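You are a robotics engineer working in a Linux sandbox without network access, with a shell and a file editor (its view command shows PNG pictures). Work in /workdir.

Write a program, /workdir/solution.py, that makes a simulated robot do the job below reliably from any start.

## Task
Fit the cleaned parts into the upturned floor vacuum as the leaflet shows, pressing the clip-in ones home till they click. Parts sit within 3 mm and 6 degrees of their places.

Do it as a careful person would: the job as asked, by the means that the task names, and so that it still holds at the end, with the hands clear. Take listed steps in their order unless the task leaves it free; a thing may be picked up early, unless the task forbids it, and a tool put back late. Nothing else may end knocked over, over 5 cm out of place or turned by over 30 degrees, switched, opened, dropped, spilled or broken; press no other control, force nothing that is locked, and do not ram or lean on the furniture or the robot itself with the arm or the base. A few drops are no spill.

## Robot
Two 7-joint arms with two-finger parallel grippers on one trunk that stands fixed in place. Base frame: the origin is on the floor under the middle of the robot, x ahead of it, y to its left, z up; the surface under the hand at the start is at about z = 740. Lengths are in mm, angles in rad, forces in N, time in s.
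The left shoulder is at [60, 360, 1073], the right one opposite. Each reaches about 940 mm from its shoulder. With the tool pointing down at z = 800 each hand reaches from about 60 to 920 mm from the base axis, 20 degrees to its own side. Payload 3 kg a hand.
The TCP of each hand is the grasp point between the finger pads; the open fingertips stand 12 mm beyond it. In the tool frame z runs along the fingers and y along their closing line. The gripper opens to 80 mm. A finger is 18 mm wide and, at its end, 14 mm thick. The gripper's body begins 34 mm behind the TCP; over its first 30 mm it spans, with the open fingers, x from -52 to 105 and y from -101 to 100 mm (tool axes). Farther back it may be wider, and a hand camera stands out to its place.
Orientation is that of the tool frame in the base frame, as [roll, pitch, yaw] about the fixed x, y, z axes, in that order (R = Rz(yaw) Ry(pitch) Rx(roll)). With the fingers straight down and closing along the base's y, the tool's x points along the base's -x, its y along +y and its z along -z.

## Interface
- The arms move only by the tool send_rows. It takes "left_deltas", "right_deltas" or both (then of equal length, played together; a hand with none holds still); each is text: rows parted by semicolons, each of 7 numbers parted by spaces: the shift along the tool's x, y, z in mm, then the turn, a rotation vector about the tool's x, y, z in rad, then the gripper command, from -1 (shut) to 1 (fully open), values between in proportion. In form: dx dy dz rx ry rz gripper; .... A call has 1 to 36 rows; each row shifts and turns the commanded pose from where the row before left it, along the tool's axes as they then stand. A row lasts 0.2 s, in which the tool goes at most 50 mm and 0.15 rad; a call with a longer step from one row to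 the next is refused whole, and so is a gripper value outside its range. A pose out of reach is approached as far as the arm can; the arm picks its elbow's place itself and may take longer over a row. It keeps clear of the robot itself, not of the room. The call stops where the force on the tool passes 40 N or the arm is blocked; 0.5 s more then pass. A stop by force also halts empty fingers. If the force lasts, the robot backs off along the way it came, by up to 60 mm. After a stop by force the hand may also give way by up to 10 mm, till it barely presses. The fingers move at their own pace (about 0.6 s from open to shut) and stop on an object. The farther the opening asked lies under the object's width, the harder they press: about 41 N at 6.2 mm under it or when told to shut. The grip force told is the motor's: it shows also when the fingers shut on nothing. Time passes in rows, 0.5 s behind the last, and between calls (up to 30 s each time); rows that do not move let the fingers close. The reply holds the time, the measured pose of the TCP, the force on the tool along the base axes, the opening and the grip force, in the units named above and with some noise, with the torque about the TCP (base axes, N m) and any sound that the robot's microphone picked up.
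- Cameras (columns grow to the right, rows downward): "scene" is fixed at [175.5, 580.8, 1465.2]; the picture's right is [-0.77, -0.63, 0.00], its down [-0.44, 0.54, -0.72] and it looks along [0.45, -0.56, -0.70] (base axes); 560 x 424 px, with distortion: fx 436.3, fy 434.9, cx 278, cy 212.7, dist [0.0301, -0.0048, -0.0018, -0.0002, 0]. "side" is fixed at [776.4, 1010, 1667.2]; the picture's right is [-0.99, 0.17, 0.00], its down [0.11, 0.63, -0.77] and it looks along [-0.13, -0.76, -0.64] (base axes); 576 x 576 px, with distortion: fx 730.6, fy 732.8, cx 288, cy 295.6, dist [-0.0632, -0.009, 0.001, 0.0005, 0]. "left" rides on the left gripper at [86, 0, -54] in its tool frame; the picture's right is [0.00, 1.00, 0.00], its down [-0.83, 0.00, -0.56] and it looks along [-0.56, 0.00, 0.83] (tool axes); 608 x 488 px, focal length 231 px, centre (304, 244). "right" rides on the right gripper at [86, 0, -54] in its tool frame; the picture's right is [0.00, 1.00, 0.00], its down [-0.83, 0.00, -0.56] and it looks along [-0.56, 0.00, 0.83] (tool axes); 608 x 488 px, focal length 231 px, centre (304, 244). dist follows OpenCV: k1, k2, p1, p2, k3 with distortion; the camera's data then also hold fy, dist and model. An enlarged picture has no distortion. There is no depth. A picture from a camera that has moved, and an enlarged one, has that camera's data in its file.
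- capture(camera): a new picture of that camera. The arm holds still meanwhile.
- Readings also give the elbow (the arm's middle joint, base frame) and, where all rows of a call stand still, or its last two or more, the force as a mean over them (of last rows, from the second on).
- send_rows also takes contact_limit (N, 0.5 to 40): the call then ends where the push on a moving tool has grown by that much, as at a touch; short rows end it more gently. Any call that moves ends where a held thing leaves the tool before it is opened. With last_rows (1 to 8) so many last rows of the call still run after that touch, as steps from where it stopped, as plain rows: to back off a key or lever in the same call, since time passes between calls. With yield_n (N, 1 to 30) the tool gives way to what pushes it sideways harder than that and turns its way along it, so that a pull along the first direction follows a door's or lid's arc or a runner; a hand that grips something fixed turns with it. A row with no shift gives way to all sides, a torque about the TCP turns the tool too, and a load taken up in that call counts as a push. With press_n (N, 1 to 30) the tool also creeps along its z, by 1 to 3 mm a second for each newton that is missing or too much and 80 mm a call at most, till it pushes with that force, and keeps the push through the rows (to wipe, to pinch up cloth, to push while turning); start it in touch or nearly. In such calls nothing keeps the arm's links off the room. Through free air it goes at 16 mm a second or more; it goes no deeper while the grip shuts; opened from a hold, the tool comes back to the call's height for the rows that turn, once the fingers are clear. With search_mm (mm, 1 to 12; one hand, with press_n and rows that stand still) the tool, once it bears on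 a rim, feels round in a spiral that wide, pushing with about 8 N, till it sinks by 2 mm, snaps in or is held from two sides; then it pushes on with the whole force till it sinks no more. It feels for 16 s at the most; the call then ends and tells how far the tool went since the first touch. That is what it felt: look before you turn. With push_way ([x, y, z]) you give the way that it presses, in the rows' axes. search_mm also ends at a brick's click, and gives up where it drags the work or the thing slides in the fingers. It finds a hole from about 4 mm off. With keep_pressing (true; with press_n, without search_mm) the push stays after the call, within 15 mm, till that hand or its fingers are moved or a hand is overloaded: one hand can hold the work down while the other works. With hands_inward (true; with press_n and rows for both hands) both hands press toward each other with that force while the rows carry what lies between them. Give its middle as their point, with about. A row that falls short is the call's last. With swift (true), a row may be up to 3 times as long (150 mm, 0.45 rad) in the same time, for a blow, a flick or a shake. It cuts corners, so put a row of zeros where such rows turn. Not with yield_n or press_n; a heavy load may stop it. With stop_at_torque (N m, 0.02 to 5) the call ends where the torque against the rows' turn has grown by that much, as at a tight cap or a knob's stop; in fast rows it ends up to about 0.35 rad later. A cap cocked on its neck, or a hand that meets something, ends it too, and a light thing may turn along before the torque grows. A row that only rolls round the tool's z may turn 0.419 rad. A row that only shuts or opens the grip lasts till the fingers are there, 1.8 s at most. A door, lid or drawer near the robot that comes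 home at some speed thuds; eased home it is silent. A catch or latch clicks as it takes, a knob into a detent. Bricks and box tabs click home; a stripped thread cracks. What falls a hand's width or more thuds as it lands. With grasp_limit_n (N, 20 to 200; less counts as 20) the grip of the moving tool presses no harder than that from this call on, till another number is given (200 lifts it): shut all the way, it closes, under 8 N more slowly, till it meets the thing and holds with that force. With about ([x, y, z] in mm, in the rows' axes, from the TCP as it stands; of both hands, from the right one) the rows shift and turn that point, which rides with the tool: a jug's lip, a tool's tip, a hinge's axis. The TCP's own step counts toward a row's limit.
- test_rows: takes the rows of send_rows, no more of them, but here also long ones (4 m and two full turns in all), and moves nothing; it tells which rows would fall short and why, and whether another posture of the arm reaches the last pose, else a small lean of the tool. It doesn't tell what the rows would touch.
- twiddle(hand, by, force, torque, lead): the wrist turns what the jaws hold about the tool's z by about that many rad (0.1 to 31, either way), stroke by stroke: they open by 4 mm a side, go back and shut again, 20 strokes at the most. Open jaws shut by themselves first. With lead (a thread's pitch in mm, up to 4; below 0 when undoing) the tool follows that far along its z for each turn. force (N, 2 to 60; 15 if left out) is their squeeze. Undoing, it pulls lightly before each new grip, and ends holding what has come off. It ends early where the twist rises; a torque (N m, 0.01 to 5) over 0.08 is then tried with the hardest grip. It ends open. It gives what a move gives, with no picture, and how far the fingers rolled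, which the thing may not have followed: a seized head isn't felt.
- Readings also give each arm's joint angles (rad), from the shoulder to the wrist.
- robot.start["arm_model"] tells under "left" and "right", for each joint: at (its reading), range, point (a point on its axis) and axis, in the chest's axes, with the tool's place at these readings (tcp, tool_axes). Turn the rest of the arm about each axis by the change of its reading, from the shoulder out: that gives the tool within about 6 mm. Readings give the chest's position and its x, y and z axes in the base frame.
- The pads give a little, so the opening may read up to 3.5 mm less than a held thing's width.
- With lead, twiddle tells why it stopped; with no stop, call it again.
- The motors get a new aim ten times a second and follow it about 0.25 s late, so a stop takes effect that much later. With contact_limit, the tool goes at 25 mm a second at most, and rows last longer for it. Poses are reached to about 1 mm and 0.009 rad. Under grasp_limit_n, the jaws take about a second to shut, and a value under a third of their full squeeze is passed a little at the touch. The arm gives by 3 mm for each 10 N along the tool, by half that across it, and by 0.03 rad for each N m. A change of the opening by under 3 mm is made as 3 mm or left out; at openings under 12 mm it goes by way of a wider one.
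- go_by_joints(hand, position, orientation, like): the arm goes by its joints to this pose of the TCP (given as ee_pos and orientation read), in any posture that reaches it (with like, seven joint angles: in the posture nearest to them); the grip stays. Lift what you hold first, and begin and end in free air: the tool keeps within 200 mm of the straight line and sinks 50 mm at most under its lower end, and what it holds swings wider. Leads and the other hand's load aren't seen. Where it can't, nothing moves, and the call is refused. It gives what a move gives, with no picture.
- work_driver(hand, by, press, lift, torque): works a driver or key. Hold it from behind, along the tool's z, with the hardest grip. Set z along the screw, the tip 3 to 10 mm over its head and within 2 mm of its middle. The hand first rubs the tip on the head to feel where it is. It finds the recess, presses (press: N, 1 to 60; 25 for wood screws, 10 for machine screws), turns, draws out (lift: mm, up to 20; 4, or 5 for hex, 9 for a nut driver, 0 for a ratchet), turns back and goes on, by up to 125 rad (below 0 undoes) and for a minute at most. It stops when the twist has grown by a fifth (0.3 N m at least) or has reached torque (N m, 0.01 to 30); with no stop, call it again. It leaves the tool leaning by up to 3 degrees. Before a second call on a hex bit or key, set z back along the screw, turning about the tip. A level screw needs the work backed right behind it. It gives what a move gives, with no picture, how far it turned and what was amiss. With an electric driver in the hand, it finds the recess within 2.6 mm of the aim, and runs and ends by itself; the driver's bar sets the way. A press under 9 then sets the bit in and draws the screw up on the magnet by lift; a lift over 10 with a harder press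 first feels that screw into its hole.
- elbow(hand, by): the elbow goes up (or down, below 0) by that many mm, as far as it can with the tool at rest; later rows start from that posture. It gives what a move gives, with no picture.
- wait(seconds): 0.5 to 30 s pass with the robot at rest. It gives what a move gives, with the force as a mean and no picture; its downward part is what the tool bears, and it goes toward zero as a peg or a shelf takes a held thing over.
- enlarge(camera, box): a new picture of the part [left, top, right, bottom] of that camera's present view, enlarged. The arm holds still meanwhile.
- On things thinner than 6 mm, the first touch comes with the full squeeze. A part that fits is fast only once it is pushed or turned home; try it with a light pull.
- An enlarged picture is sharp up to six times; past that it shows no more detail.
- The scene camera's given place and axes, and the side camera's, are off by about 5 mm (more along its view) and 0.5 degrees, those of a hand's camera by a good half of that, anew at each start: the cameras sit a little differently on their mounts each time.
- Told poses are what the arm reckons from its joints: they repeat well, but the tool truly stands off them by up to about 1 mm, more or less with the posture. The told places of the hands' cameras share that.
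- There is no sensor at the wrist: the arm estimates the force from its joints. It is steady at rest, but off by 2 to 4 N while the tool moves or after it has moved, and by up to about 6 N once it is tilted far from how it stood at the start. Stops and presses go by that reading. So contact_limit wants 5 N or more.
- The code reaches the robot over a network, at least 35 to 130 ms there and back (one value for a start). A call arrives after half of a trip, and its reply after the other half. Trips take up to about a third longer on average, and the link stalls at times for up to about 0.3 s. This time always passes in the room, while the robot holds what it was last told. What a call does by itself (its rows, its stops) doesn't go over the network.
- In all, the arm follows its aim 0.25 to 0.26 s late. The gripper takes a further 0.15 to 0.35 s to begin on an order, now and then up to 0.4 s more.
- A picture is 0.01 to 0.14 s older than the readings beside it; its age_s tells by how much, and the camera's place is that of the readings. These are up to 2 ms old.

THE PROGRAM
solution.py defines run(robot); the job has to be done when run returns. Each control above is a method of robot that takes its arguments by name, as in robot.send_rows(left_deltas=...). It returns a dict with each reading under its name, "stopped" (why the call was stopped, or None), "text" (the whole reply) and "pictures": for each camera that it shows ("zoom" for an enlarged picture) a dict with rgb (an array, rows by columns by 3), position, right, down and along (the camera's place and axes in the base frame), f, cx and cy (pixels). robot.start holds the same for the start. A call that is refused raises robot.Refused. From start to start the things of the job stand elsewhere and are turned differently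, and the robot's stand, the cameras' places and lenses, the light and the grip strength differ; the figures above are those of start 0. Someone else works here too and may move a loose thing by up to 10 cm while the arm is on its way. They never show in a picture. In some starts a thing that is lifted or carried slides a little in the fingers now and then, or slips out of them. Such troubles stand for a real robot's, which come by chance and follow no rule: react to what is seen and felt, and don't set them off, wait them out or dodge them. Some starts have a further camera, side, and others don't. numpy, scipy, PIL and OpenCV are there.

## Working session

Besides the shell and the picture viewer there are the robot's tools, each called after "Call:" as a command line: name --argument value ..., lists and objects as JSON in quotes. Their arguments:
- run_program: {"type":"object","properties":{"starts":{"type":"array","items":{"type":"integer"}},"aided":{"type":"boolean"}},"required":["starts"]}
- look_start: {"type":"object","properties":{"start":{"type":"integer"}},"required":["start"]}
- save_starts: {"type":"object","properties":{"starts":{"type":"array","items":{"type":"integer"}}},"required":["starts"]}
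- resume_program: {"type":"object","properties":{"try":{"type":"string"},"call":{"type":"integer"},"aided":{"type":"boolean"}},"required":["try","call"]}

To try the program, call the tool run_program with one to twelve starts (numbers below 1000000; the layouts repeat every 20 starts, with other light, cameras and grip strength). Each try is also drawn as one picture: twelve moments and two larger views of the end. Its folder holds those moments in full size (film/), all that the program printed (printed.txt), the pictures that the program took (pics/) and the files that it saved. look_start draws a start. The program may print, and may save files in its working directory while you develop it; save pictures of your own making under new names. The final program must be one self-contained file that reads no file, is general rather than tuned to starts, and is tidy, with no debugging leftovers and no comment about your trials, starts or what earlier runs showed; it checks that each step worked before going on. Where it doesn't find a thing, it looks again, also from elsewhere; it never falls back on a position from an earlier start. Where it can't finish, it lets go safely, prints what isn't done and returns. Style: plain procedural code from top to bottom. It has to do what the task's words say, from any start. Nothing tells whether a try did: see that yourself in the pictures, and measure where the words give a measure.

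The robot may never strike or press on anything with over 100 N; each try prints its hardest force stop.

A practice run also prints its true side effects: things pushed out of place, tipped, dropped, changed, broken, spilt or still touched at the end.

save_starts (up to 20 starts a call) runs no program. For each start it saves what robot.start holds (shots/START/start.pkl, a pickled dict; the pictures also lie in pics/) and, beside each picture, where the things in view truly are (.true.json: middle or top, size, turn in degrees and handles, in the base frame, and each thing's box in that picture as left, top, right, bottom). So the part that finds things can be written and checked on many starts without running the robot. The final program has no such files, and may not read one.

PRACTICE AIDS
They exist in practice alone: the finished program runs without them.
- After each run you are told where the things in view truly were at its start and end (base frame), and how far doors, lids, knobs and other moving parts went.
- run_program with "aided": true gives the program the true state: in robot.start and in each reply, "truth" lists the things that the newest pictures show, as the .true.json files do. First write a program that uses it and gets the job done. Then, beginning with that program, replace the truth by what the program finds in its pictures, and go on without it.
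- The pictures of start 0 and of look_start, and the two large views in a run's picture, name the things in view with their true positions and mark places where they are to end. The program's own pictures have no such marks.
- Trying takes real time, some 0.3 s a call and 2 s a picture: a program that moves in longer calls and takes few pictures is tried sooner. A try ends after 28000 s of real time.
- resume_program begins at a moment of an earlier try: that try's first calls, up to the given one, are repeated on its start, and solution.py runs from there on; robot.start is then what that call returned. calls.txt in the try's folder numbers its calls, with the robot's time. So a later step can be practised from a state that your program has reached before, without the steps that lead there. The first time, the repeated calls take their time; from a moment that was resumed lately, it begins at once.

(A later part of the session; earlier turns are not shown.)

```bash
cd /workdir && cat src/f_job.py
```

```text
# ---------------------------------------------------------------- getting about and looking round

STATIONS = ((330, 420), (320, 180), (500, 270), (630, 110), (650, 380), (480, 540))
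SIDE = {"left": 1, "right": -1}
TOUCH = 8


def way_to(hand, before, goal, maps, load=None):
    """The poses `before`, continued by the best route to the goal that the arm can follow; or None."""
    start = before[-1] if before else tool_of(hand)
    return next((before + way for way in routes(hand, start, goal, maps, load) if in_reach(hand, before + way)), None)


def travel(hand, goal, maps=None, load=None):
    """Takes the hand to a pose over the things on the table. Returns whether it got there."""
    way = way_to(hand, [], goal, maps or height_maps(), load)
    if not way:
        return False
    leaning = goal[2, 2] > -0.88 and angle_between(tool_of(hand), goal) > 25
    for leg in (way[:2], way[2:3], way[3:4], way[4:]) if leaning else (way,):
        if move(hand, *leg):
            return False
        usual = keep_elbow_up(hand)
    note("FLIPPED" * (not usual))  #DEV
    return (usual or goal[2, 2] < -0.95) and np.linalg.norm(tool_of(hand)[:3, 3] - goal[:3, 3]) < 25


def park(hand):
    goal = shift(*(S["shoulder"][hand] + [190, SIDE[hand] * 340, 60])) @ turn("z", SIDE[hand] * 30) @ DOWN
    if not travel(hand, goal):
        move(hand, raised(tool_of(hand), max(0, goal[2, 3] - tool_of(hand)[2, 3])))
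        note("BY JOINTS")  #DEV
        call("go_by_joints", hand=hand, position=list(goal[:3, 3]),
             orientation=list(Rotation.from_matrix(goal[:3, :3]).as_euler("xyz")), like=S["home"][hand])


def use(hand):
    if S["active"] != hand:
        park(S["active"])
    S["active"] = hand


def both_hands():
    return sorted(HANDS, key=lambda hand: hand != S["active"])


def viewpoint(hand, target, distance, yaw, slant):
    """The tool's pose at which its camera looks at a point from the given distance, slant degrees off the vertical."""
    camera = shift(*target) @ turn("z", yaw) @ turn("y", -slant) @ shift(z=distance) @ turn("x", 180) @ turn("z", -90)
    return camera @ inverse(CAMERA_ON_TOOL)


def go_above(hand, x, y):
    use(hand)
    return travel(hand, viewpoint(hand, (x, y, S["table"] + 400), 0, 0, 10 + (x - 300) / 18))


def calibrate(hand, views):
    """Finds how the camera truly sits on the hand, and how this arm reckons, from views of the chassis."""
    use(hand)
    chassis, centre = S["chassis"], S["chassis"][:3, 3]
    azimuth, far = heading(centre - S["shoulder"][hand]), len(views)
    for swing, slant, distance in ((0, 48, 300), (-60, 30, 200), (0, 16, 310), (60, 30, 200)):
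        if travel(hand, viewpoint(hand, centre, distance, azimuth + swing, slant)):
            views.append(look(hand, apply(chassis, lathe((CHASSIS_RADIUS + 8, 0)))))
    q, support, _ = fit_outline(views, chassis_outline, lambda q, view: (chassis @ nudge(q[:6]), view["told"] @ nudge(q[6:])),
                                [8, 8, 5, .2, .2, 4, 3, 3, 3, .4, .4, .4], (7, 5, 3, 2, 1.2, 1))
    note("calibrated", hand, len(views), q, support, six(chassis @ nudge(q[:6])))  #DEV
    if support > 0.55 and len(views) > far + 1:
        if not S["calibrated"]:
            S["chassis"] = chassis @ nudge(q[:6])
            S["table"] = S["chassis"][2, 3] - DECK_HEIGHT
        S["mount"][hand], S["offset"][hand] = nudge(q[6:]), S["chassis"] @ inverse(chassis @ nudge(q[:6]))
        S["calibrated"].add(hand)


def look_closer(thing):
    """Checks a doubtful sighting on an enlarged picture from above it."""
    x, y = thing["pose"][:2, 3]
    hand = "left" if y > 0 else "right"
    if go_above(hand, np.clip(x - 100, 320, 660), np.clip(y, -500, 500)):
        view = look(hand, np.vstack(pieces_at(thing["kind"], thing["pose"])))
        thing["pose"], thing["sure"] = refined([view], thing["kind"], thing["pose"], chassis_pieces())
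        note("closer", thing["kind"], thing["pose"][:3, 3], thing["sure"])  #DEV


def missing_kinds():
    kinds = [step[0] for step in STEPS]
    for thing in S["things"]:
        kinds.remove(thing["kind"])
    return kinds


def find_parts(views):
    """Adds to the known things the missing ones that the views show on the table."""
    region = cv2.dilate(S["mat"], disc(100)) & (1 - footprint(chassis_pieces(), 4))
    found = [thing for kind in sorted(set(missing_kinds()))
             for thing in sightings(views, kind, S["table"], region, chassis_pieces())]
    for thing in sorted(found, key=lambda thing: -thing["sure"]):
        own = footprint(pieces_at(thing["kind"], thing["pose"]))
        if thing["kind"] in missing_kinds() and np.sum(own & footprint(others())) < 0.2 * own.sum():
            if 0.03 < thing["sure"] < 0.25:
                look_closer(thing)
            if thing["sure"] > 0.18:
                S["things"].append(thing)


def find_again(kind):
    """Looks from several sides for a part near where it was last known, however it may lie. Returns whether it is found."""
    near, maps, views = S["last"][kind], height_maps(), []
    target = np.r_[near[:2], S["table"] + 40]
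    for hand in sorted(HANDS, key=lambda hand: np.linalg.norm(S["shoulder"][hand] - target) + 80 * (hand != S["active"])):
        azimuth = heading(target - S["shoulder"][hand])
        for swing, slant in ((0, 4), (-75, 30), (0, 38), (75, 30), (-40, 22), (40, 22)):
            if len(views) < 4:
                use(hand)
                if travel(hand, lifted_clear(hand, viewpoint(hand, target, 280, azimuth + swing, slant), maps), maps):
                    views.append(look(hand, target + lathe((150, 0))))
    if not views:
        return False
    region = footprint([target + lathe((150, 0))]) & (1 - footprint(chassis_pieces(), 4))
    found = sightings(views, kind, S["table"], region, chassis_pieces()) if region.any() else []
    twins = [middle_of(kind, pose_of(thing)) for thing in S["things"] if thing["kind"] == kind]
    if len(views) > 1:
        found += tumbled_sightings(views, kind, tumbled_guesses(views, kind, near, known_heights()) + free_seats(kind)[:4])
    found = [thing for thing in found if all(np.linalg.norm(middle_of(kind, thing["pose"]) - twin) > 15 for twin in twins)]
    best = max(found, key=lambda thing: thing["sure"], default={"sure": 0})
    note("again", kind, len(views), [(round(float(t["sure"]), 2), "astray" in t) for t in sorted(found, key=lambda t: -t["sure"])[:3]], describe(best))  #DEV
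    if best["sure"] > 0.2:
        S["things"].append(best)
    return best["sure"] > 0.2


def lose(thing, point):
    """Forgets the pose of a part that isn't as expected, and looks for it anew."""
    S["things"] = [other for other in S["things"] if other is not thing]
    S["last"][thing["kind"]] = point
    S["stale"] = S["stale"] or not find_again(thing["kind"])


def survey():
    """Looks over the whole table and finds the chassis, the loose parts and all that is in the way."""
    S["clutter"] = np.full(MAP_CELLS, 300, np.float32)
    S["things"] = [thing for thing in S["things"] if "seat" in thing]
    aside = np.array([0, -35, 35])[[S["surveys"] % 3, -S["surveys"] % 3]]
    S["surveys"] += 1
    views = [look(hand) for hand in both_hands() for x, y in STATIONS + aside if go_above(hand, x, SIDE[hand] * y)]
    S["mat"] = find_mat(views)
    chassis = find_chassis(views)
    if chassis is None:
        return
    S["chassis"] = chassis
    for hand in both_hands():
        if hand not in S["calibrated"]:
            calibrate(hand, [view for view in views if view["hand"] == hand])
    if len(S["calibrated"]) == len(HANDS):
        find_parts(views)
        S["clutter"], S["stale"] = map_clutter(views), False
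        if any([find_again(kind) for kind in missing_kinds() if kind in S["last"]]):
            S["clutter"] = map_clutter(views)
    note("survey", six(S["chassis"]), " ".join(f"{t['kind']}:{t['sure']:.2f}@{t['pose'][0, 3]:.0f},{t['pose'][1, 3]:.0f}" for t in S["things"] if "seat" not in t), "MISSING" * bool(missing_kinds()), missing_kinds())  #DEV


# ---------------------------------------------------------------- handling a part

def look_at(hand, kind, pose):
    return look(hand, np.vstack(pieces_at(kind, pose)))


def holding(hand, grasp):
    return max(grasp["width"] - 5, 0.8) < gap_of(hand) < grasp["width"] + 4


def let_go(hand, grasp):
    set_opening(hand, opening_for(grasp, 3))
    move(hand, raised(tool_of(hand), 70))


def overlook(tool, kind, pose):
    """A pose with the tool's orientation from which its camera looks steeply down on a part."""
    slant, length = np.clip(np.arcsin(tool[2, 0]), 0.28, 0.7), np.ptp(outline_points(kind), axis=0).max()
    eye = middle_of(kind, pose) - (110 + length / 2) * tool[:3, :3] @ [-np.sin(slant), 0, np.cos(slant)]
    return shift(*(eye - apply(tool, CAMERA_ON_TOOL[:3, 3]))) @ tool


def last_look(thing, hand, grasp, maps):
    """Makes a part's pose exact from close by. Returns whether it lies where the grasp was planned for."""
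    kind, expected = thing["kind"], thing["pose"]
    tool = expected @ grasp["pose"]
    if not any(travel(hand, lifted_clear(hand, pose, maps), maps)
               for pose in (overlook(tool, kind, expected), raised(tool, 70))):
        return False
    pose, sure = refined([look_at(hand, kind, expected)], kind, expected, [] if "astray" in thing else chassis_pieces())
    note("last look", kind, pose[:3, 3] - expected[:3, 3], angle_between(expected, pose), sure)  #DEV
    if sure < (0.12 if S["failed"] or apart(kind, pose, expected) < 3.5 else 0.25):
        lose(thing, middle_of(kind, expected))
        return False
    thing["pose"] = pose
    return apart(kind, pose, expected) < 6


def pick(plan):
    """Takes hold of a part and lifts it, noting how it lies in the hand. Returns whether that has worked."""
    thing, hand, grasp = plan["thing"], plan["hand"], plan["grasp"]
    set_opening(hand, opening_for(grasp, 5))
    if not last_look(thing, hand, grasp, height_maps()):
        return False
    kind, pose = thing["kind"], thing["pose"]
    tool = pose @ grasp["pose"]
    tool = raised(tool, shortfall(tool, grasp, height_maps(thing)) * ("astray" in thing))
    before = shift(*(20 * unit([0, 0, 1] - tool[2, 1] * tool[:3, 1]))) @ tool
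    if not travel(hand, raised(before, 25)):
        return False
    if not move(hand, before, contact_limit=TOUCH):
        lower(hand, tool)
    if np.linalg.norm((tool_of(hand) - tool)[:3, 3]) < 3:
        set_opening(hand, 0)
        call("send_rows", **deltas(hand, [np.zeros(6)] * 2))
    if S["opening"][hand] == 0 and holding(hand, grasp):
        view = look_at(hand, kind, pose)
        off = inverse(tool) @ view["tool"]
        held = inverse(tool @ shift(off[0, 3], 0, off[2, 3])) @ pose
        ways = np.array([view["tool"][:3, :3].T @ unit(np.cross(view["tool"][:3, 1], [0, 0, 1])), [0, 1, 0]])
        q, support, _ = fit_outline([view], outline_of(kind), lambda q, view: (view["tool"] @ shift(*(q @ ways)) @ held, camera_of(view)),
                                    [1.5, 1], (4, 2.5, 1.5, 1))
        note("gripped", kind, gap_of(hand), six(off), "pushed", q, support)  #DEV
        if support > 0.1:
            plan["held"] = shift(*(q * [abs(q[0]) > 1.2, 1] * (support > 0.25) @ ways)) @ held
            plan["traced"] = traced_outline(view, kind, view["tool"] @ plan["held"])
            if not move(hand, raised(tool, 25), contact_limit=12):
                return True
    note("pick failed", gap_of(hand))  #DEV
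    let_go(hand, grasp)
    lose(thing, middle_of(kind, pose))
    return False


def check_hold(plan):
    """Compares the held part with its look when gripped, for it may have slid. Returns whether its pose is known."""
    hand, (points, *rest) = plan["hand"], plan["traced"]
    view = look_at(hand, plan["thing"]["kind"], tool_of(hand) @ plan["held"])
    still, slid = (fit_outline([view], lambda *_: plan["traced"], lambda q, view: (view["tool"] @ nudge(q), camera_of(view)), *freedom)
                   for freedom in (([.25, .3, .25, .2, .3, .2], (2, 1.2)), ([4, .4, 4, .3, 5, .3], (7, 5, 3, 2, 1.2))))
    if max(still[1], slid[1]) < 0.4:
        starts = [np.array([x, 0, z, 0, pitch, 0]) for x, z, pitch in ((0, 8, 0), (0, 3, 12), (0, 3, -12), (6, 3, 0), (-6, 3, 0))]
        fits = [fit_outline([view], lambda *_: plan["traced"], lambda q, view: (view["tool"] @ nudge(start + q), camera_of(view)),
                            [4, .4, 4, .3, 5, .3], (5, 3, 2, 1.2)) for start in starts]
        slid = max([slid] + [(start + q, *supports) for start, (q, *supports) in zip(starts, fits)], key=lambda fit: fit[1])
    q, support, _ = slid if slid[1] > still[1] + 0.17 else still
    note("held", plan["thing"]["kind"], "still", still[0][:3], still[1], "slid", slid[0][[0, 1, 2, 4]], slid[1], "SLID" * (q is slid[0]), "gap", gap_of(hand))  #DEV
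    if support > 0.25:
        plan["held"], plan["traced"] = nudge(q) @ plan["held"], (apply(nudge(q), points), *rest)
    return support > 0.25


def follow_chassis(hand, hiding):
    """Fits the chassis anew as this hand's camera sees it. Returns whether it is still in its place."""
    pose, support, _ = fit_pose([look(hand)], "chassis", S["chassis"], [3, 3, 1, .2, .2, 1], (4, 3, 2, 1.2, 1), hiding)
    note("chassis", six(inverse(S["chassis"]) @ pose), support)  #DEV
    if support > 0.45:
        S["chassis"] = pose
    return support > 0.45


def down_of(hand):
    return (-tool_of(hand)[2, :3]).tolist()


def bear_down(hand, force, **search):
    """Presses straight down; with search_mm it feels its way off a rim and returns whether it has sunk in."""
    reply = call("send_rows", **deltas(hand, [np.zeros(6)] * 8), press_n=force, push_way=down_of(hand), **search)
    return "sank" in str(reply["stopped"])


def hover(hand, goal):
    """Brings the tool to a pose more exactly than one move does."""
    for _ in range(4):
        if move(hand, goal, contact_limit=TOUCH) or np.linalg.norm((tool_of(hand) - goal)[:2, 3]) < 0.35:
            return


def lower(hand, goal):
    """Goes down to a pose or till something is touched; the joints' friction alone may end the first try."""
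    if move(hand, goal, contact_limit=TOUCH) and tool_of(hand)[2, 3] - goal[2, 3] > 6:
        move(hand, goal, contact_limit=TOUCH)


def lay_down(plan, goal):
    """Lays the held part on the table. Returns whether it lies there."""
    thing, hand, grasp = plan["thing"], plan["hand"], plan["grasp"]
    load = apply(plan["held"], outline_points(thing["kind"]))
    if not travel(hand, raised(goal @ inverse(plan["held"]), 86), height_maps(thing), load) or not holding(hand, grasp):
        return False
    check_hold(plan)
    tool = goal @ inverse(plan["held"])
    lower(hand, raised(tool, -0.5))
    note("laid", thing["kind"], (tool_of(hand) - tool)[:3, 3])  #DEV
    if tool_of(hand)[2, 3] - tool[2, 3] > 10:
        S["stale"] = True
        return False
    if goal is not thing["pose"]:
        thing.pop("astray", None)
    thing.update(pose=goal, shifted=thing.get("shifted", 0) + 1)
    return holding(hand, grasp)


def dip_roller(plan, tool, outward):
    """Leans a roller on its slot's outer wall and tips its far end down past the divider, so that it can't roll as it drops."""
    hand, along = plan["hand"], inverse(plan["held"])[0, 3]
    height = tool_of(hand)[2, 3] - tool[2, 3]
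    tool = raised(shift(*(2.4 * outward)) @ tool, height)
    move(hand, tool, step=1.3)
    slope = min(max(height - 7, 0) / (73 + abs(along)), 2.8 / max(73 - abs(along), 1))
    tip = shift(along, 0, 14) @ turn("y", -np.sign(along) * np.degrees(slope)) @ shift(-along, 0, -14)
    note("outward", (tool_of(hand) - tool)[:3, 3], S["now"][hand + "_ft_force"], "dip", np.degrees(slope))  #DEV
    plain = tool_of(hand) @ plan["held"]
    move(hand, plain @ tip @ inverse(plan["held"]), contact_limit=2 * TOUCH)


def insert(plan, goal):
    """Brings the held part down into a seat. Returns whether it is there."""
    thing, hand, grasp, kind = plan["thing"], plan["hand"], plan["grasp"], plan["thing"]["kind"]
    entry, seat = ENTRY[kind], inverse(S["chassis"]) @ goal
    outward = OUTWARD.get(kind, 0) * S["chassis"][:3, 1]
    for _ in range(4):
        load = apply(plan["held"], outline_points(kind))
        if not travel(hand, raised(goal @ inverse(plan["held"]), entry + 28), height_maps(thing), load):
            return False
        if not holding(hand, grasp) or not check_hold(plan):
            return False
        if not follow_chassis(hand, others(thing) + pieces_at(kind, tool_of(hand) @ plan["held"])):
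            S["stale"] = True
            return False
        goal = S["chassis"] @ seat
        tool = shift(*(-0.6 * outward)) @ goal @ inverse(plan["held"])
        short = shortfall(tool, grasp, height_maps(thing))
        if short > MOST_FALL[kind] + 2:
            return False
        move(hand, raised(tool, entry + 14))
        hover(hand, raised(tool, entry + 3))
        move(hand, raised(tool, short - 0.5), contact_limit=TOUCH)
        enough = min(short + 3, max(entry - 2, 2.2, short + 1.5))
        note("down", kind, "short", short, (tool_of(hand) - tool)[:3, 3], "enough", enough)  #DEV
        if holding(hand, grasp) and tool_of(hand)[2, 3] - tool[2, 3] > enough and not (S["snaps"] or kind in OUTWARD):
            enough += 2 * (bear_down(hand, 9, search_mm=4) and kind != "lid")
            note("felt", kind, (tool_of(hand) - tool)[:3, 3])  #DEV
        if not holding(hand, grasp):
            return False
        height = tool_of(hand)[2, 3] - tool[2, 3]
        if height <= max(enough, thing.get("wrong way", 0) - 1.2) or S["snaps"]:
            if kind in OUTWARD:
                dip_roller(plan, tool, outward)
            thing.pop("astray", None)
            thing["seat"] = seat
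            return True
        move(hand, raised(tool_of(hand), entry + 15), contact_limit=20)
        if kind == "lid":
            # The slot for the cup's divider is hidden under the lid, so the other way round is tried next.
            plan["held"], thing["pose"] = plan["held"] @ turn("z", 180), thing["pose"] @ turn("z", 180)
            thing["wrong way"] = min(height, 6.5)
            if grasp_cost(hand, dict(grasp, pose=inverse(plan["held"])), goal, height_maps(thing), MOST_FALL[kind] + 2) > 50:
                return False
    return False


def transfer(plan):
    """Picks a part up and puts it where the plan says, or else back. Returns whether the plan was met."""
    thing, hand = plan["thing"], plan["hand"]
    if not pick(plan):
        return False
    S["snaps"] = 0
    done = (insert if plan["seated"] else lay_down)(plan, plan["goal"])
    placed = done or holding(hand, plan["grasp"]) and lay_down(plan, thing["pose"])
    if not placed and holding(hand, plan["grasp"]):
        lower(hand, raised(tool_of(hand), S["table"] - tool_of(hand)[2, 3]))
    where = middle_of(thing["kind"], tool_of(hand) @ plan["held"])
    let_go(hand, plan["grasp"])
    if not placed:
        note("LOST", thing["kind"], where)  #DEV
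        lose(thing, where)
    return done


def drag(plan):
    """Draws a part over the table under the fingertips. Returns whether the hand went all the way."""
    thing, hand = plan["thing"], plan["hand"]
    way = shift(*(plan["goal"] - thing["pose"])[:3, 3])
    set_opening(hand, 0)
    if not last_look(thing, hand, plan["grasp"], height_maps()):
        return False
    tool = thing["pose"] @ plan["grasp"]["pose"]
    if not travel(hand, raised(tool, 30)):
        return False
    move(hand, raised(tool, 1), contact_limit=TOUCH)
    bear_down(hand, 7)
    stopped = move(hand, way @ tool_of(hand), step=4, press_n=7, push_way=down_of(hand))
    note("dragged", way[:3, 3], tool_of(hand)[:3, 3] - tool[:3, 3], stopped)  #DEV
    move(hand, raised(tool_of(hand), 50))
    thing["pose"] = way @ thing["pose"]
    return not stopped


def press_at(hand, kind, tool):
    """Presses a part down with the fingertips, harder and harder till it clicks. Returns how far it stands proud."""
    def proud():
        note("pressed", kind, tool_of(hand)[:3, 3] - tool[:3, 3], S["now"][hand + "_ft_force"], S["snaps"])  #DEV
        return tool_of(hand)[2, 3] - tool[2, 3]

    move(hand, raised(tool, ENTRY[kind] + 5))
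    move(hand, raised(tool, 4), contact_limit=TOUCH)
    bear_down(hand, 10)
    if proud() > 4.5 and kind not in CLIP_IN and kind not in OUTWARD:
        bear_down(hand, 15, search_mm=3)
    for stage in range(4):
        height = proud()
        if kind not in CLIP_IN or S["snaps"] or height > 4 and stage > 1:
            return height
        move(hand, raised(tool, height + 4))
        move(hand, raised(tool, height - 1), contact_limit=TOUCH)
        if stage < 2:
            bear_down(hand, 30 if height < 4 else 15, **({"search_mm": 3} if stage or height > 4 else {}))
        else:
            note("pushed clip", kind)  #DEV
            move(hand, raised(tool_of(hand), -23 if stage == 2 else -19), step=8 if stage == 2 else 20)
    return proud()


def press_home(thing, hand):
    """Feels whether a part lies in its seat and presses a clip-in one till it clicks. Returns whether it is home."""
    kind, pose, maps = thing["kind"], pose_of(thing), height_maps(thing)
    spots, heights = PRESSES[kind], {}
    for index in [*range(len(spots)), *range(len(spots) - 1)]:
        if heights.get(index, np.inf) < 4.5:
            continue
        presses = sorted(spots[index], key=lambda press: grasp_cost(hand, press, pose, maps, 20)
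                         + angle_between(pose @ press["pose"], tool_of(hand)) / 90)
        set_opening(hand, presses[0]["width"])
        tool = next((tool for tool in (pose @ press["pose"] for press in presses) if travel(hand, raised(tool, 45))), None)
        if tool is not None:
            heights[index] = press_at(hand, kind, tool)
            move(hand, raised(tool, 50))
    if heights and all(-3 < height < 4.5 for height in heights.values()) and (S["snaps"] or kind not in CLIP_IN):
        # A part that is home shows how far the fingertips truly reach.
        S["longer"][hand] += 0.4 * np.clip(min(heights.values()) - 0.6, -1.5, 1.5)
        return True
    note("NOT HOME", kind)  #DEV
    lose(thing, middle_of(kind, pose))
    return False


# ---------------------------------------------------------------- the job

def free_seats(kind):
    """The poses in which a part of this kind may end."""
    seated = [thing for thing in S["things"] if "seat" in thing]
    frames = {"chassis": S["chassis"], **{thing["kind"]: pose_of(thing) for thing in seated}}
    seats = [frames[base] @ shift(*place) @ turn("z", 360 * k / turns)
             for name, base, place, turns in STEPS if name == kind and base in frames for k in range(turns)]
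    return [seat for seat in seats if all(np.linalg.norm((seat - pose_of(thing))[:3, 3]) > 5 for thing in seated)]


def workable(plans):
    """The easiest of the plans that the arm can follow from end to end, or None."""
    barred = []
    for plan in sorted(plans, key=lambda plan: plan["cost"]):
        hand, thing, grip = plan["hand"], plan["thing"], plan["grasp"]["pose"]
        tools = thing["pose"] @ grip, plan["goal"] @ grip
        if len(barred) > 11 or any(hand == other and angle_between(tool, pose) < 13 and np.linalg.norm((tool - pose)[:3, 3]) < 40
                                   for tool in tools for other, pose in barred):
            continue
        use(hand)
        way = way_to(hand, [], tools[0], height_maps())
        if way and way_to(hand, way, tools[1], height_maps(thing), apply(inverse(grip), outline_points(thing["kind"]))):
            return plan
        barred.append((hand, tools[1] if way else tools[0]))
        note("out of reach", hand, six(grip @ DOWN), bool(way))  #DEV
    return None


def make_room(thing, loose):
    """A move that takes away a neighbour that keeps the hand from a part."""
    near = [other for other in loose if other is not thing and np.linalg.norm((other["pose"] - thing["pose"])[:2, 3]) < 170]
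    eases = {id(other): ease_of_taking(other, height_maps(other)) + 20 * other.get("shifted", 0) for other in near}
    good_enough = min(ease_of_taking(thing, height_maps(thing, *near)) + 6, ease_of_taking(thing, height_maps(thing)) - 3)
    for other in sorted(near, key=lambda other: -eases[id(other)]):
        rest = [kept for kept in near if kept is not other]
        if ease_of_taking(thing, height_maps(thing, *rest)) <= good_enough:
            near = rest
    if not ease_of_taking(thing, height_maps(thing, *near)) <= good_enough < np.inf or any(eases[id(other)] > 39 for other in near):
        return None
    spots = free_spots(height_maps(), thing["pose"][:3, 3], 190)
    return workable([plan for other in near for plan in transfers(other, [], spots)])


def next_move(kind):
    """The next move toward a seat: straight there, to a stopover for a new grasp, or a step that makes room for the hand."""
    loose, seats = [thing for thing in S["things"] if "seat" not in thing], free_seats(kind)
    wanted = [thing for thing in loose if thing["kind"] == kind]
    wanted = [thing for thing in wanted if "astray" in thing] or wanted
    plan = workable([plan for thing in wanted for plan in transfers(thing, seats) if plan["cost"] < 16])
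    plan = plan or workable([plan for thing in wanted
                             for plan in transfers(thing, seats, free_spots(height_maps(thing), thing["pose"][:3, 3]))])
    for thing in wanted:
        plan = plan or make_room(thing, loose)
    return plan or workable([plan for thing in wanted if kind != "caster" for plan in drags(thing)])


def lies_in_seat(kind):
    """A part that has ended in a free seat without being known to, now entered as seated; or None."""
    for thing in S["things"]:
        for seat in free_seats(kind) if thing["kind"] == kind and "seat" not in thing else []:
            if apart(kind, thing["pose"], seat) < 5:
                thing["seat"] = inverse(S["chassis"]) @ seat
                return thing
    return None


def fit(kind):
    """Brings one part home, looking round again whenever things aren't as expected. Returns whether it is home."""
    S["failed"], S["snaps"], pressed, idle = [], 0, 0, 0
    for _ in range(16):
        if S["stale"]:
            survey()
        thing = lies_in_seat(kind) if pressed < 2 else None
        plan = None if thing or S["stale"] else next_move(kind)
        if plan:
            note("=====", plan["thing"]["kind"], plan["hand"], six(plan["grasp"]["pose"] @ DOWN), plan["goal"][:3, 3], plan["seated"], plan["cost"], "DRAG" * ("drag" in plan))  #DEV
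            pressed = 0
            if not (drag(plan) if "drag" in plan else transfer(plan)):
                S["failed"].append((plan["hand"], id(plan["grasp"])))
            elif plan["seated"]:
                thing = plan["thing"]
        elif not thing:
            note("NO PLAN", kind)  #DEV
            S["stale"], idle = True, idle + 1
            if idle > 1: return False  #DEV
            if idle > 3:
                break
        if thing:
            pressed += 1
            if press_home(thing, S["active"]):
                return True
    return False


def set_up(robot):
    S.clear()
    S.update(robot=robot, now=robot.start, opening=dict.fromkeys(HANDS, 80.0), mount=dict.fromkeys(HANDS, np.eye(4)),
             offset=dict.fromkeys(HANDS, np.eye(4)), bias=dict.fromkeys(HANDS, np.zeros(3)), longer=dict.fromkeys(HANDS, 0.0),
             balance={}, lens={}, shoulder={}, home={}, calibrated=set(), things=[], failed=[], snaps=0, surveys=0, last={},
             stale=True, table=740.0, chassis=np.eye(4), clutter=np.full(MAP_CELLS, 300, np.float32), active="right")
    for hand in HANDS:
        joint = robot.start["arm_model"][hand]["point"][1]
        S["shoulder"][hand] = np.array(robot.start["chest position"]) + joint @ np.array(robot.start["chest axes"])
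        S["home"][hand] = list(robot.start[hand + "_joint angles"])
        view = make_view(robot.start["pictures"][hand], hand, gap_of(hand))
        S["lens"][hand] = {"f": view["f"], "centre": view["centre"], "size": np.array(view["rgb"].shape[1::-1])}
    use("left")


def run(robot):
    set_up(robot)
    done = 0
    while done < len(STEPS) and fit(STEPS[done][0]):
        done += 1
    park(S["active"])
    print("All parts are fitted." if done == len(STEPS) else "Not fitted: " + ", ".join(step[0] for step in STEPS[done:]))
```

```bash
cd /workdir && cat src/a_head.py src/d_move.py
```

```text
"""Fits the loose parts into the upturned floor vacuum in the order of its leaflet.

Lengths are in mm and angles in degrees. Poses are 4 x 4 matrices. A part's own frame has its
origin under its middle and lies parallel to the chassis' frame once the part is fitted.
"""
import cv2
import numpy as np
from scipy.ndimage import gaussian_filter1d
from scipy.spatial import ConvexHull
from scipy.spatial.transform import Rotation


# ---------------------------------------------------------------- poses and shapes

def shift(x=0.0, y=0.0, z=0.0):
    pose = np.eye(4)
    pose[:3, 3] = x, y, z
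    return pose


def turn(axis, degrees):
    i, j = {"x": (1, 2), "y": (2, 0), "z": (0, 1)}[axis]
    pose = np.eye(4)
    pose[i, i] = pose[j, j] = np.cos(np.radians(degrees))
    pose[j, i] = np.sin(np.radians(degrees))
    pose[i, j] = -pose[j, i]
    return pose


def nudge(step):
    """The pose for a shift (mm) and a rotation vector (degrees)."""
    pose = shift(*step[:3])
    pose[:3, :3] = Rotation.from_rotvec(np.radians(step[3:])).as_matrix()
    return pose


def apply(pose, points):
    return np.asarray(points, float) @ pose[:3, :3].T + pose[:3, 3]


def inverse(pose):
    return np.linalg.inv(pose)


def angle_between(a, b):
    return np.degrees(np.arccos(np.clip((np.trace(a[:3, :3].T @ b[:3, :3]) - 1) / 2, -1, 1)))


def block(x, y, length, width, bottom, top, rounding=0.0):
    """The corners of a box with rounded edges."""
    octant = [[1, 0, 0], [0, 1, 0], [0, 0, 1], [.71, .71, 0], [.71, 0, .71], [0, .71, .71], [.58, .58, .58]]
    half = np.array([length, width, top - bottom]) / 2
    corner = half - rounding + rounding * np.array(octant if rounding else octant[:1])
    signs = [(a, b, c) for a in (-1, 1) for b in (-1, 1) for c in (-1, 1)]
    return np.vstack([corner * s for s in signs]) + [x, y, (bottom + top) / 2]


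def lathe(*profile, sides=36):
    """The corners of a body of revolution about z, from (radius, z) pairs."""
    around = np.linspace(0, 2 * np.pi, sides, endpoint=False)
    return np.vstack([np.c_[r * np.cos(around), r * np.sin(around), np.full(sides, z)] for r, z in profile])


def axle(radius, length, height):
    return apply(shift(z=height) @ turn("y", 90), lathe((radius, -length / 2), (radius, length / 2)))


def roller_shape(colour, *fins):
    return [("black", block(x, 0, 7, 28, 0, 28, 2)) for x in (-69.5, 69.5)] + [*fins, (colour, axle(10.5, 132, 14))]


def brush_shape():
    tuft = np.array([(r, s * w, z) for r, w in ((22, 1.6), (40, 4)) for s in (-1, 1) for z in (9.3, 10.7)])
    pieces = [("yellow", lathe((12, 0), (12, 13.5), (9, 16)))]
    for arm in (turn("z", a) for a in (0, 120, 240)):
        pieces += [("yellow", apply(arm, block(16.5, 0, 11, 4, 8.5, 11.5))), ("black", apply(arm, tuft))]
    return pieces


SHAPES = {
    "battery": [("blue", block(0, 0, 72, 30, 0, 21, 1.6))],
    "cover": [("black", block(0, 0, 86, 50, 0, 4, 1)), ("black", block(0, 0, 36, 12, 2, 14, 2))],
    "rubber roller": roller_shape("green", ("green", block(0, 0, 126, 20, 4, 24, 1))),
    "bristle roller": roller_shape("red"),
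    "guard": [("orange", block(0, y, 166, 10, 0, 12, 1.5)) for y in (-36, 36)]
    + [("orange", block(x, 0, 18, 66, 4.5, 12, 1.5)) for x in (-74, 74)]
    + [("orange", block(x, 0, 2.2, 66, 9, 11.2, 0.6)) for x in (-28, 28)],
    "cup": [("teal", block(0, 0, 118, 50, 0, 44, 0.8))],
    "filter": [("white", block(0, 0, 39, 42, 0, 35, 2))],
    "lid": [("teal", block(0, 0, 118, 50, 4.6, 12.8, 1.6)), ("teal", block(0, 0, 111, 43, 0, 5))],
    "wheel": [("black", block(0, 0, 30, 76, 0, 34, 2)), ("black", axle(28.6, 15, 32)),
              ("white", axle(17, 17, 32))],
    "brush": brush_shape(),
    "caster": [("white", lathe((11, 13), (12, 14), (12, 25), (11, 26))), ("steel", lathe((4, 0), (5, 1), (5, 13))),
               ("black", lathe((8.9, 26), (7.8, 30.3), (4.5, 33.7), (0.1, 34.9)))],
}

CHASSIS_RADIUS, DECK_HEIGHT = 135, 58
# The hollows in the deck: middle, length, width, and the heights of rim and floor.
POCKETS = [(-104, 8, 31.4, 77.4, 0, -34), (104, 8, 31.4, 77.4, 0, -34), (0, 85, 119.8, 51.8, 0, -35.5),
           (0, 8, 167.7, 83.7, 0, -3), (0, 8, 148, 62, -3, -27), (0, -64, 87.7, 51.7, 0, -3), (0, -64, 73.8, 31.9, -3, -24.5)]

# The leaflet's order: the part, where it sits in the chassis or the cup, and how many turns of it look alike.
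STEPS = [("battery", "chassis", (0, -64, -24.5), 2),
         ("cover", "chassis", (0, -64, -3), 2),
         ("rubber roller", "chassis", (0, 24.25, -27), 2),
         ("bristle roller", "chassis", (0, -8.25, -27), 2),
         ("guard", "chassis", (0, 8, -3), 2),
         ("cup", "chassis", (0, 85, -35.5), 1),
         ("filter", "cup", (35.8, 0, 2.4), 2),
         ("lid", "cup", (0, 0, 39.2), 1),
         ("wheel", "chassis", (-104, 8, -34), 2),
         ("wheel", "chassis", (104, 8, -34), 2),
         ("caster", "chassis", (0, -113, -13), 24),
         ("brush", "chassis", (-82, -78, 0), 3),
         ("brush", "chassis", (82, -78, 0), 3)]

HANDS = ("left", "right")
DOWN = turn("y", 180)
CAMERA_ON_TOOL = shift(86, 0, -54) @ turn("y", -34.22) @ turn("z", 90)
S = {}


# ---------------------------------------------------------------- the arms

def call(control, **arguments):
    """Uses one of the robot's controls and keeps its readings. A refusal counts as a stop."""
    try:
        reply = getattr(S["robot"], control)(**arguments)
    except S["robot"].Refused as refusal:
        reply = {"stopped": f"refused: {refusal}"}
        note("REFUSED", control, refusal)  #DEV
        return reply  #DEV
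    if "left_ee_pos" in reply and control != "test_rows":
        S["now"] = reply
        S["snaps"] += any(sound in str(reply.get("heard")) for sound in ("snap", "click"))
    trace(control, arguments, reply)  #DEV
    return reply


def tool_of(hand):
    pose = shift(*(S["now"][hand + "_ee_pos"] + S["bias"][hand]))
    pose[:3, :3] = Rotation.from_euler("xyz", S["now"][hand + "_orientation"]).as_matrix()
    return S["offset"][hand] @ pose @ shift(z=S["longer"][hand])


def gap_of(hand):
    return S["now"][hand + "_finger_gap"]


def unit(vector):
    return vector / (np.linalg.norm(vector) + 1e-9)


def heading(vector):
    return np.degrees(np.arctan2(vector[1], vector[0]))


def wrapped(degrees, middle=0.0):
    return (degrees - middle + 180) % 360 - 180 + middle


def raised(pose, height):
    return shift(z=height) @ pose


def posture(hand, pose):
    """Estimates how the arm stands at a tool pose, elbow up: points inside it, the tool's unwound yaw, and the strain."""
    shoulder, axis = S["shoulder"][hand], pose[:3, 2]
    flange = pose[:3, 3] - 207 * axis
    forearm = radial = unit((flange - shoulder) * [1, 1, 0])
    for _ in range(4):
        out = unit(forearm - (forearm @ axis) * axis)
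        wrist = flange - 88 * out
        span = np.linalg.norm(wrist - shoulder)
        way = (wrist - shoulder) / span
        slant = np.arccos(np.clip((span ** 2 + 393 ** 2 - 327 ** 2) / (2 * span * 393), -1, 1)) + 0.21
        forearm = np.cos(slant) * way - np.sin(slant) * unit([0, 0, 1] - way[2] * way)
    middle = -45 if hand == "left" else 45
    roll = wrapped(np.degrees(np.arctan2(-pose[:3, 1] @ out, -pose[:3, 0] @ out)), middle)
    bend = np.degrees(np.arccos(np.clip(forearm @ axis, -1, 1))) * np.sign(out @ radial)
    margins = np.array([(712 - span) / 50, (span - 225) / 90, (158 - abs(roll - middle)) / 30, (bend - 12) / 20])
    strain = np.sum(np.clip(1 - margins, 0, None) ** 2) * 3 if margins.min() > 0 else np.inf
    yaw = wrapped(heading(pose[:3, 1]) - 90, heading(out) + roll)
    side = 70 * np.cross(axis, out)
    return np.array([flange, wrist + side, wrist - side, wrist - 90 * forearm, wrist - 180 * forearm]), yaw, strain


def keep_elbow_up(hand):
    """Lifts an elbow that has swung aside. Returns whether the wrist is bent the usual way, which keeps it off the table."""
    shoulder, tool = S["shoulder"][hand], tool_of(hand)
    aside = (S["now"][hand + "_elbow"] - shoulder) @ unit(np.cross([0, 0, 1], posture(hand, tool)[0][1:3].mean(axis=0) - shoulder))
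    if abs(aside) > 70:
        before = S["now"][hand + "_elbow"], S["now"][hand + "_joint angles"]  #DEV
        call("elbow", hand=hand, by=200)
        note("ELBOW", aside, np.array(before[0]), np.array(S["now"][hand + "_elbow"]), before[1][4:6], S["now"][hand + "_joint angles"][4:6], (tool_of(hand) - tool)[:3, 3])  #DEV
    return S["now"][hand + "_joint angles"][5] > 0.05


def between(hand, start, goal, step=45.0, sweep=7.5):
    """Poses from start to goal in even steps, turning the way round that the wrist allows."""
    first, last = posture(hand, start)[1], posture(hand, goal)[1]
    if angle_between(start, goal) < 20:
        last = wrapped(last, first)
    lean = turn("z", -first)[:3, :3] @ start[:3, :3]
    tilt = Rotation.from_matrix(lean.T @ turn("z", -last)[:3, :3] @ goal[:3, :3]).as_rotvec()
    way = goal[:3, 3] - start[:3, 3]
    count = int(max(np.linalg.norm(way) / step, (abs(last - first) + np.degrees(np.linalg.norm(tilt))) / sweep)) + 1
    poses = []
    for share in np.arange(1, count + 1) / count:
        pose = shift(*(start[:3, 3] + share * way)) @ turn("z", first + share * (last - first))
        pose[:3, :3] = pose[:3, :3] @ lean @ Rotation.from_rotvec(share * tilt).as_matrix()
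        poses.append(pose)
    return poses


def rows_along(hand, goals, step=45.0, sweep=7.5):
    poses = [tool_of(hand)]
    for goal in goals:
        poses += between(hand, poses[-1], goal, step, sweep)
    moves = [inverse(a) @ b for a, b in zip(poses, poses[1:])]
    return [np.r_[move[:3, 3], Rotation.from_matrix(move[:3, :3]).as_rotvec()] for move in moves]


def deltas(hand, rows):
    grip = S["opening"][hand] / 40 - 1
    return {hand + "_deltas": ";".join(" ".join(f"{value:.5f}" for value in (*row, grip)) for row in rows)}


def in_reach(hand, goals):
    reply = call("test_rows", **deltas(hand, rows_along(hand, goals, 400, 50)))
    return "text" in reply and "fall short" not in reply["text"]


def move(hand, *goals, step=45.0, **options):
    """Goes through the goals in straight lines. Returns why it stopped early, or None."""
    rows = rows_along(hand, goals, step) + [np.zeros(6)]
    for first in range(0, len(rows), 36):
        stopped = call("send_rows", **deltas(hand, rows[first:first + 36]), **options)["stopped"]
        if stopped:
            return stopped
    return None


def set_opening(hand, opening):
    S["opening"][hand] = float(np.clip(opening, 0, 80))
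    call("send_rows", **deltas(hand, [np.zeros(6)] * 3))


def look(hand, points=None):
    """A view from the hand's camera, enlarged to the given points where that makes it sharper."""
    tool, box = tool_of(hand), None
    if points is not None:
        pixels = project(S["lens"][hand], points, tool @ CAMERA_ON_TOOL @ S["mount"][hand])
        size = S["lens"][hand]["size"]
        low, high = np.clip(pixels.min(axis=0), 0, size), np.clip(pixels.max(axis=0), 0, size)
        half = size / 2 * np.clip(np.max((high - low + 12) / size), 1 / 6, 1)
        middle = np.clip((low + high) / 2, half, size - half)
        if half[0] < 0.45 * size[0]:
            box = [int(round(value)) for value in (*(middle - half), *(middle + half))]
    pictures = call("enlarge", camera=hand, box=box).get("pictures") if box else None
    picture = pictures["zoom"] if pictures else call("capture", camera=hand)["pictures"][hand]
    record(picture, hand, tool, gap_of(hand))  #DEV
    view = make_view(picture, hand, gap_of(hand))
    # The told places of tool and camera disagree by a millimetre or so; all is reckoned from the camera's.
    S["bias"][hand] = S["bias"][hand] + 0.4 * (view["tool"] - tool_of(hand))[:3, 3]
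    return view
```

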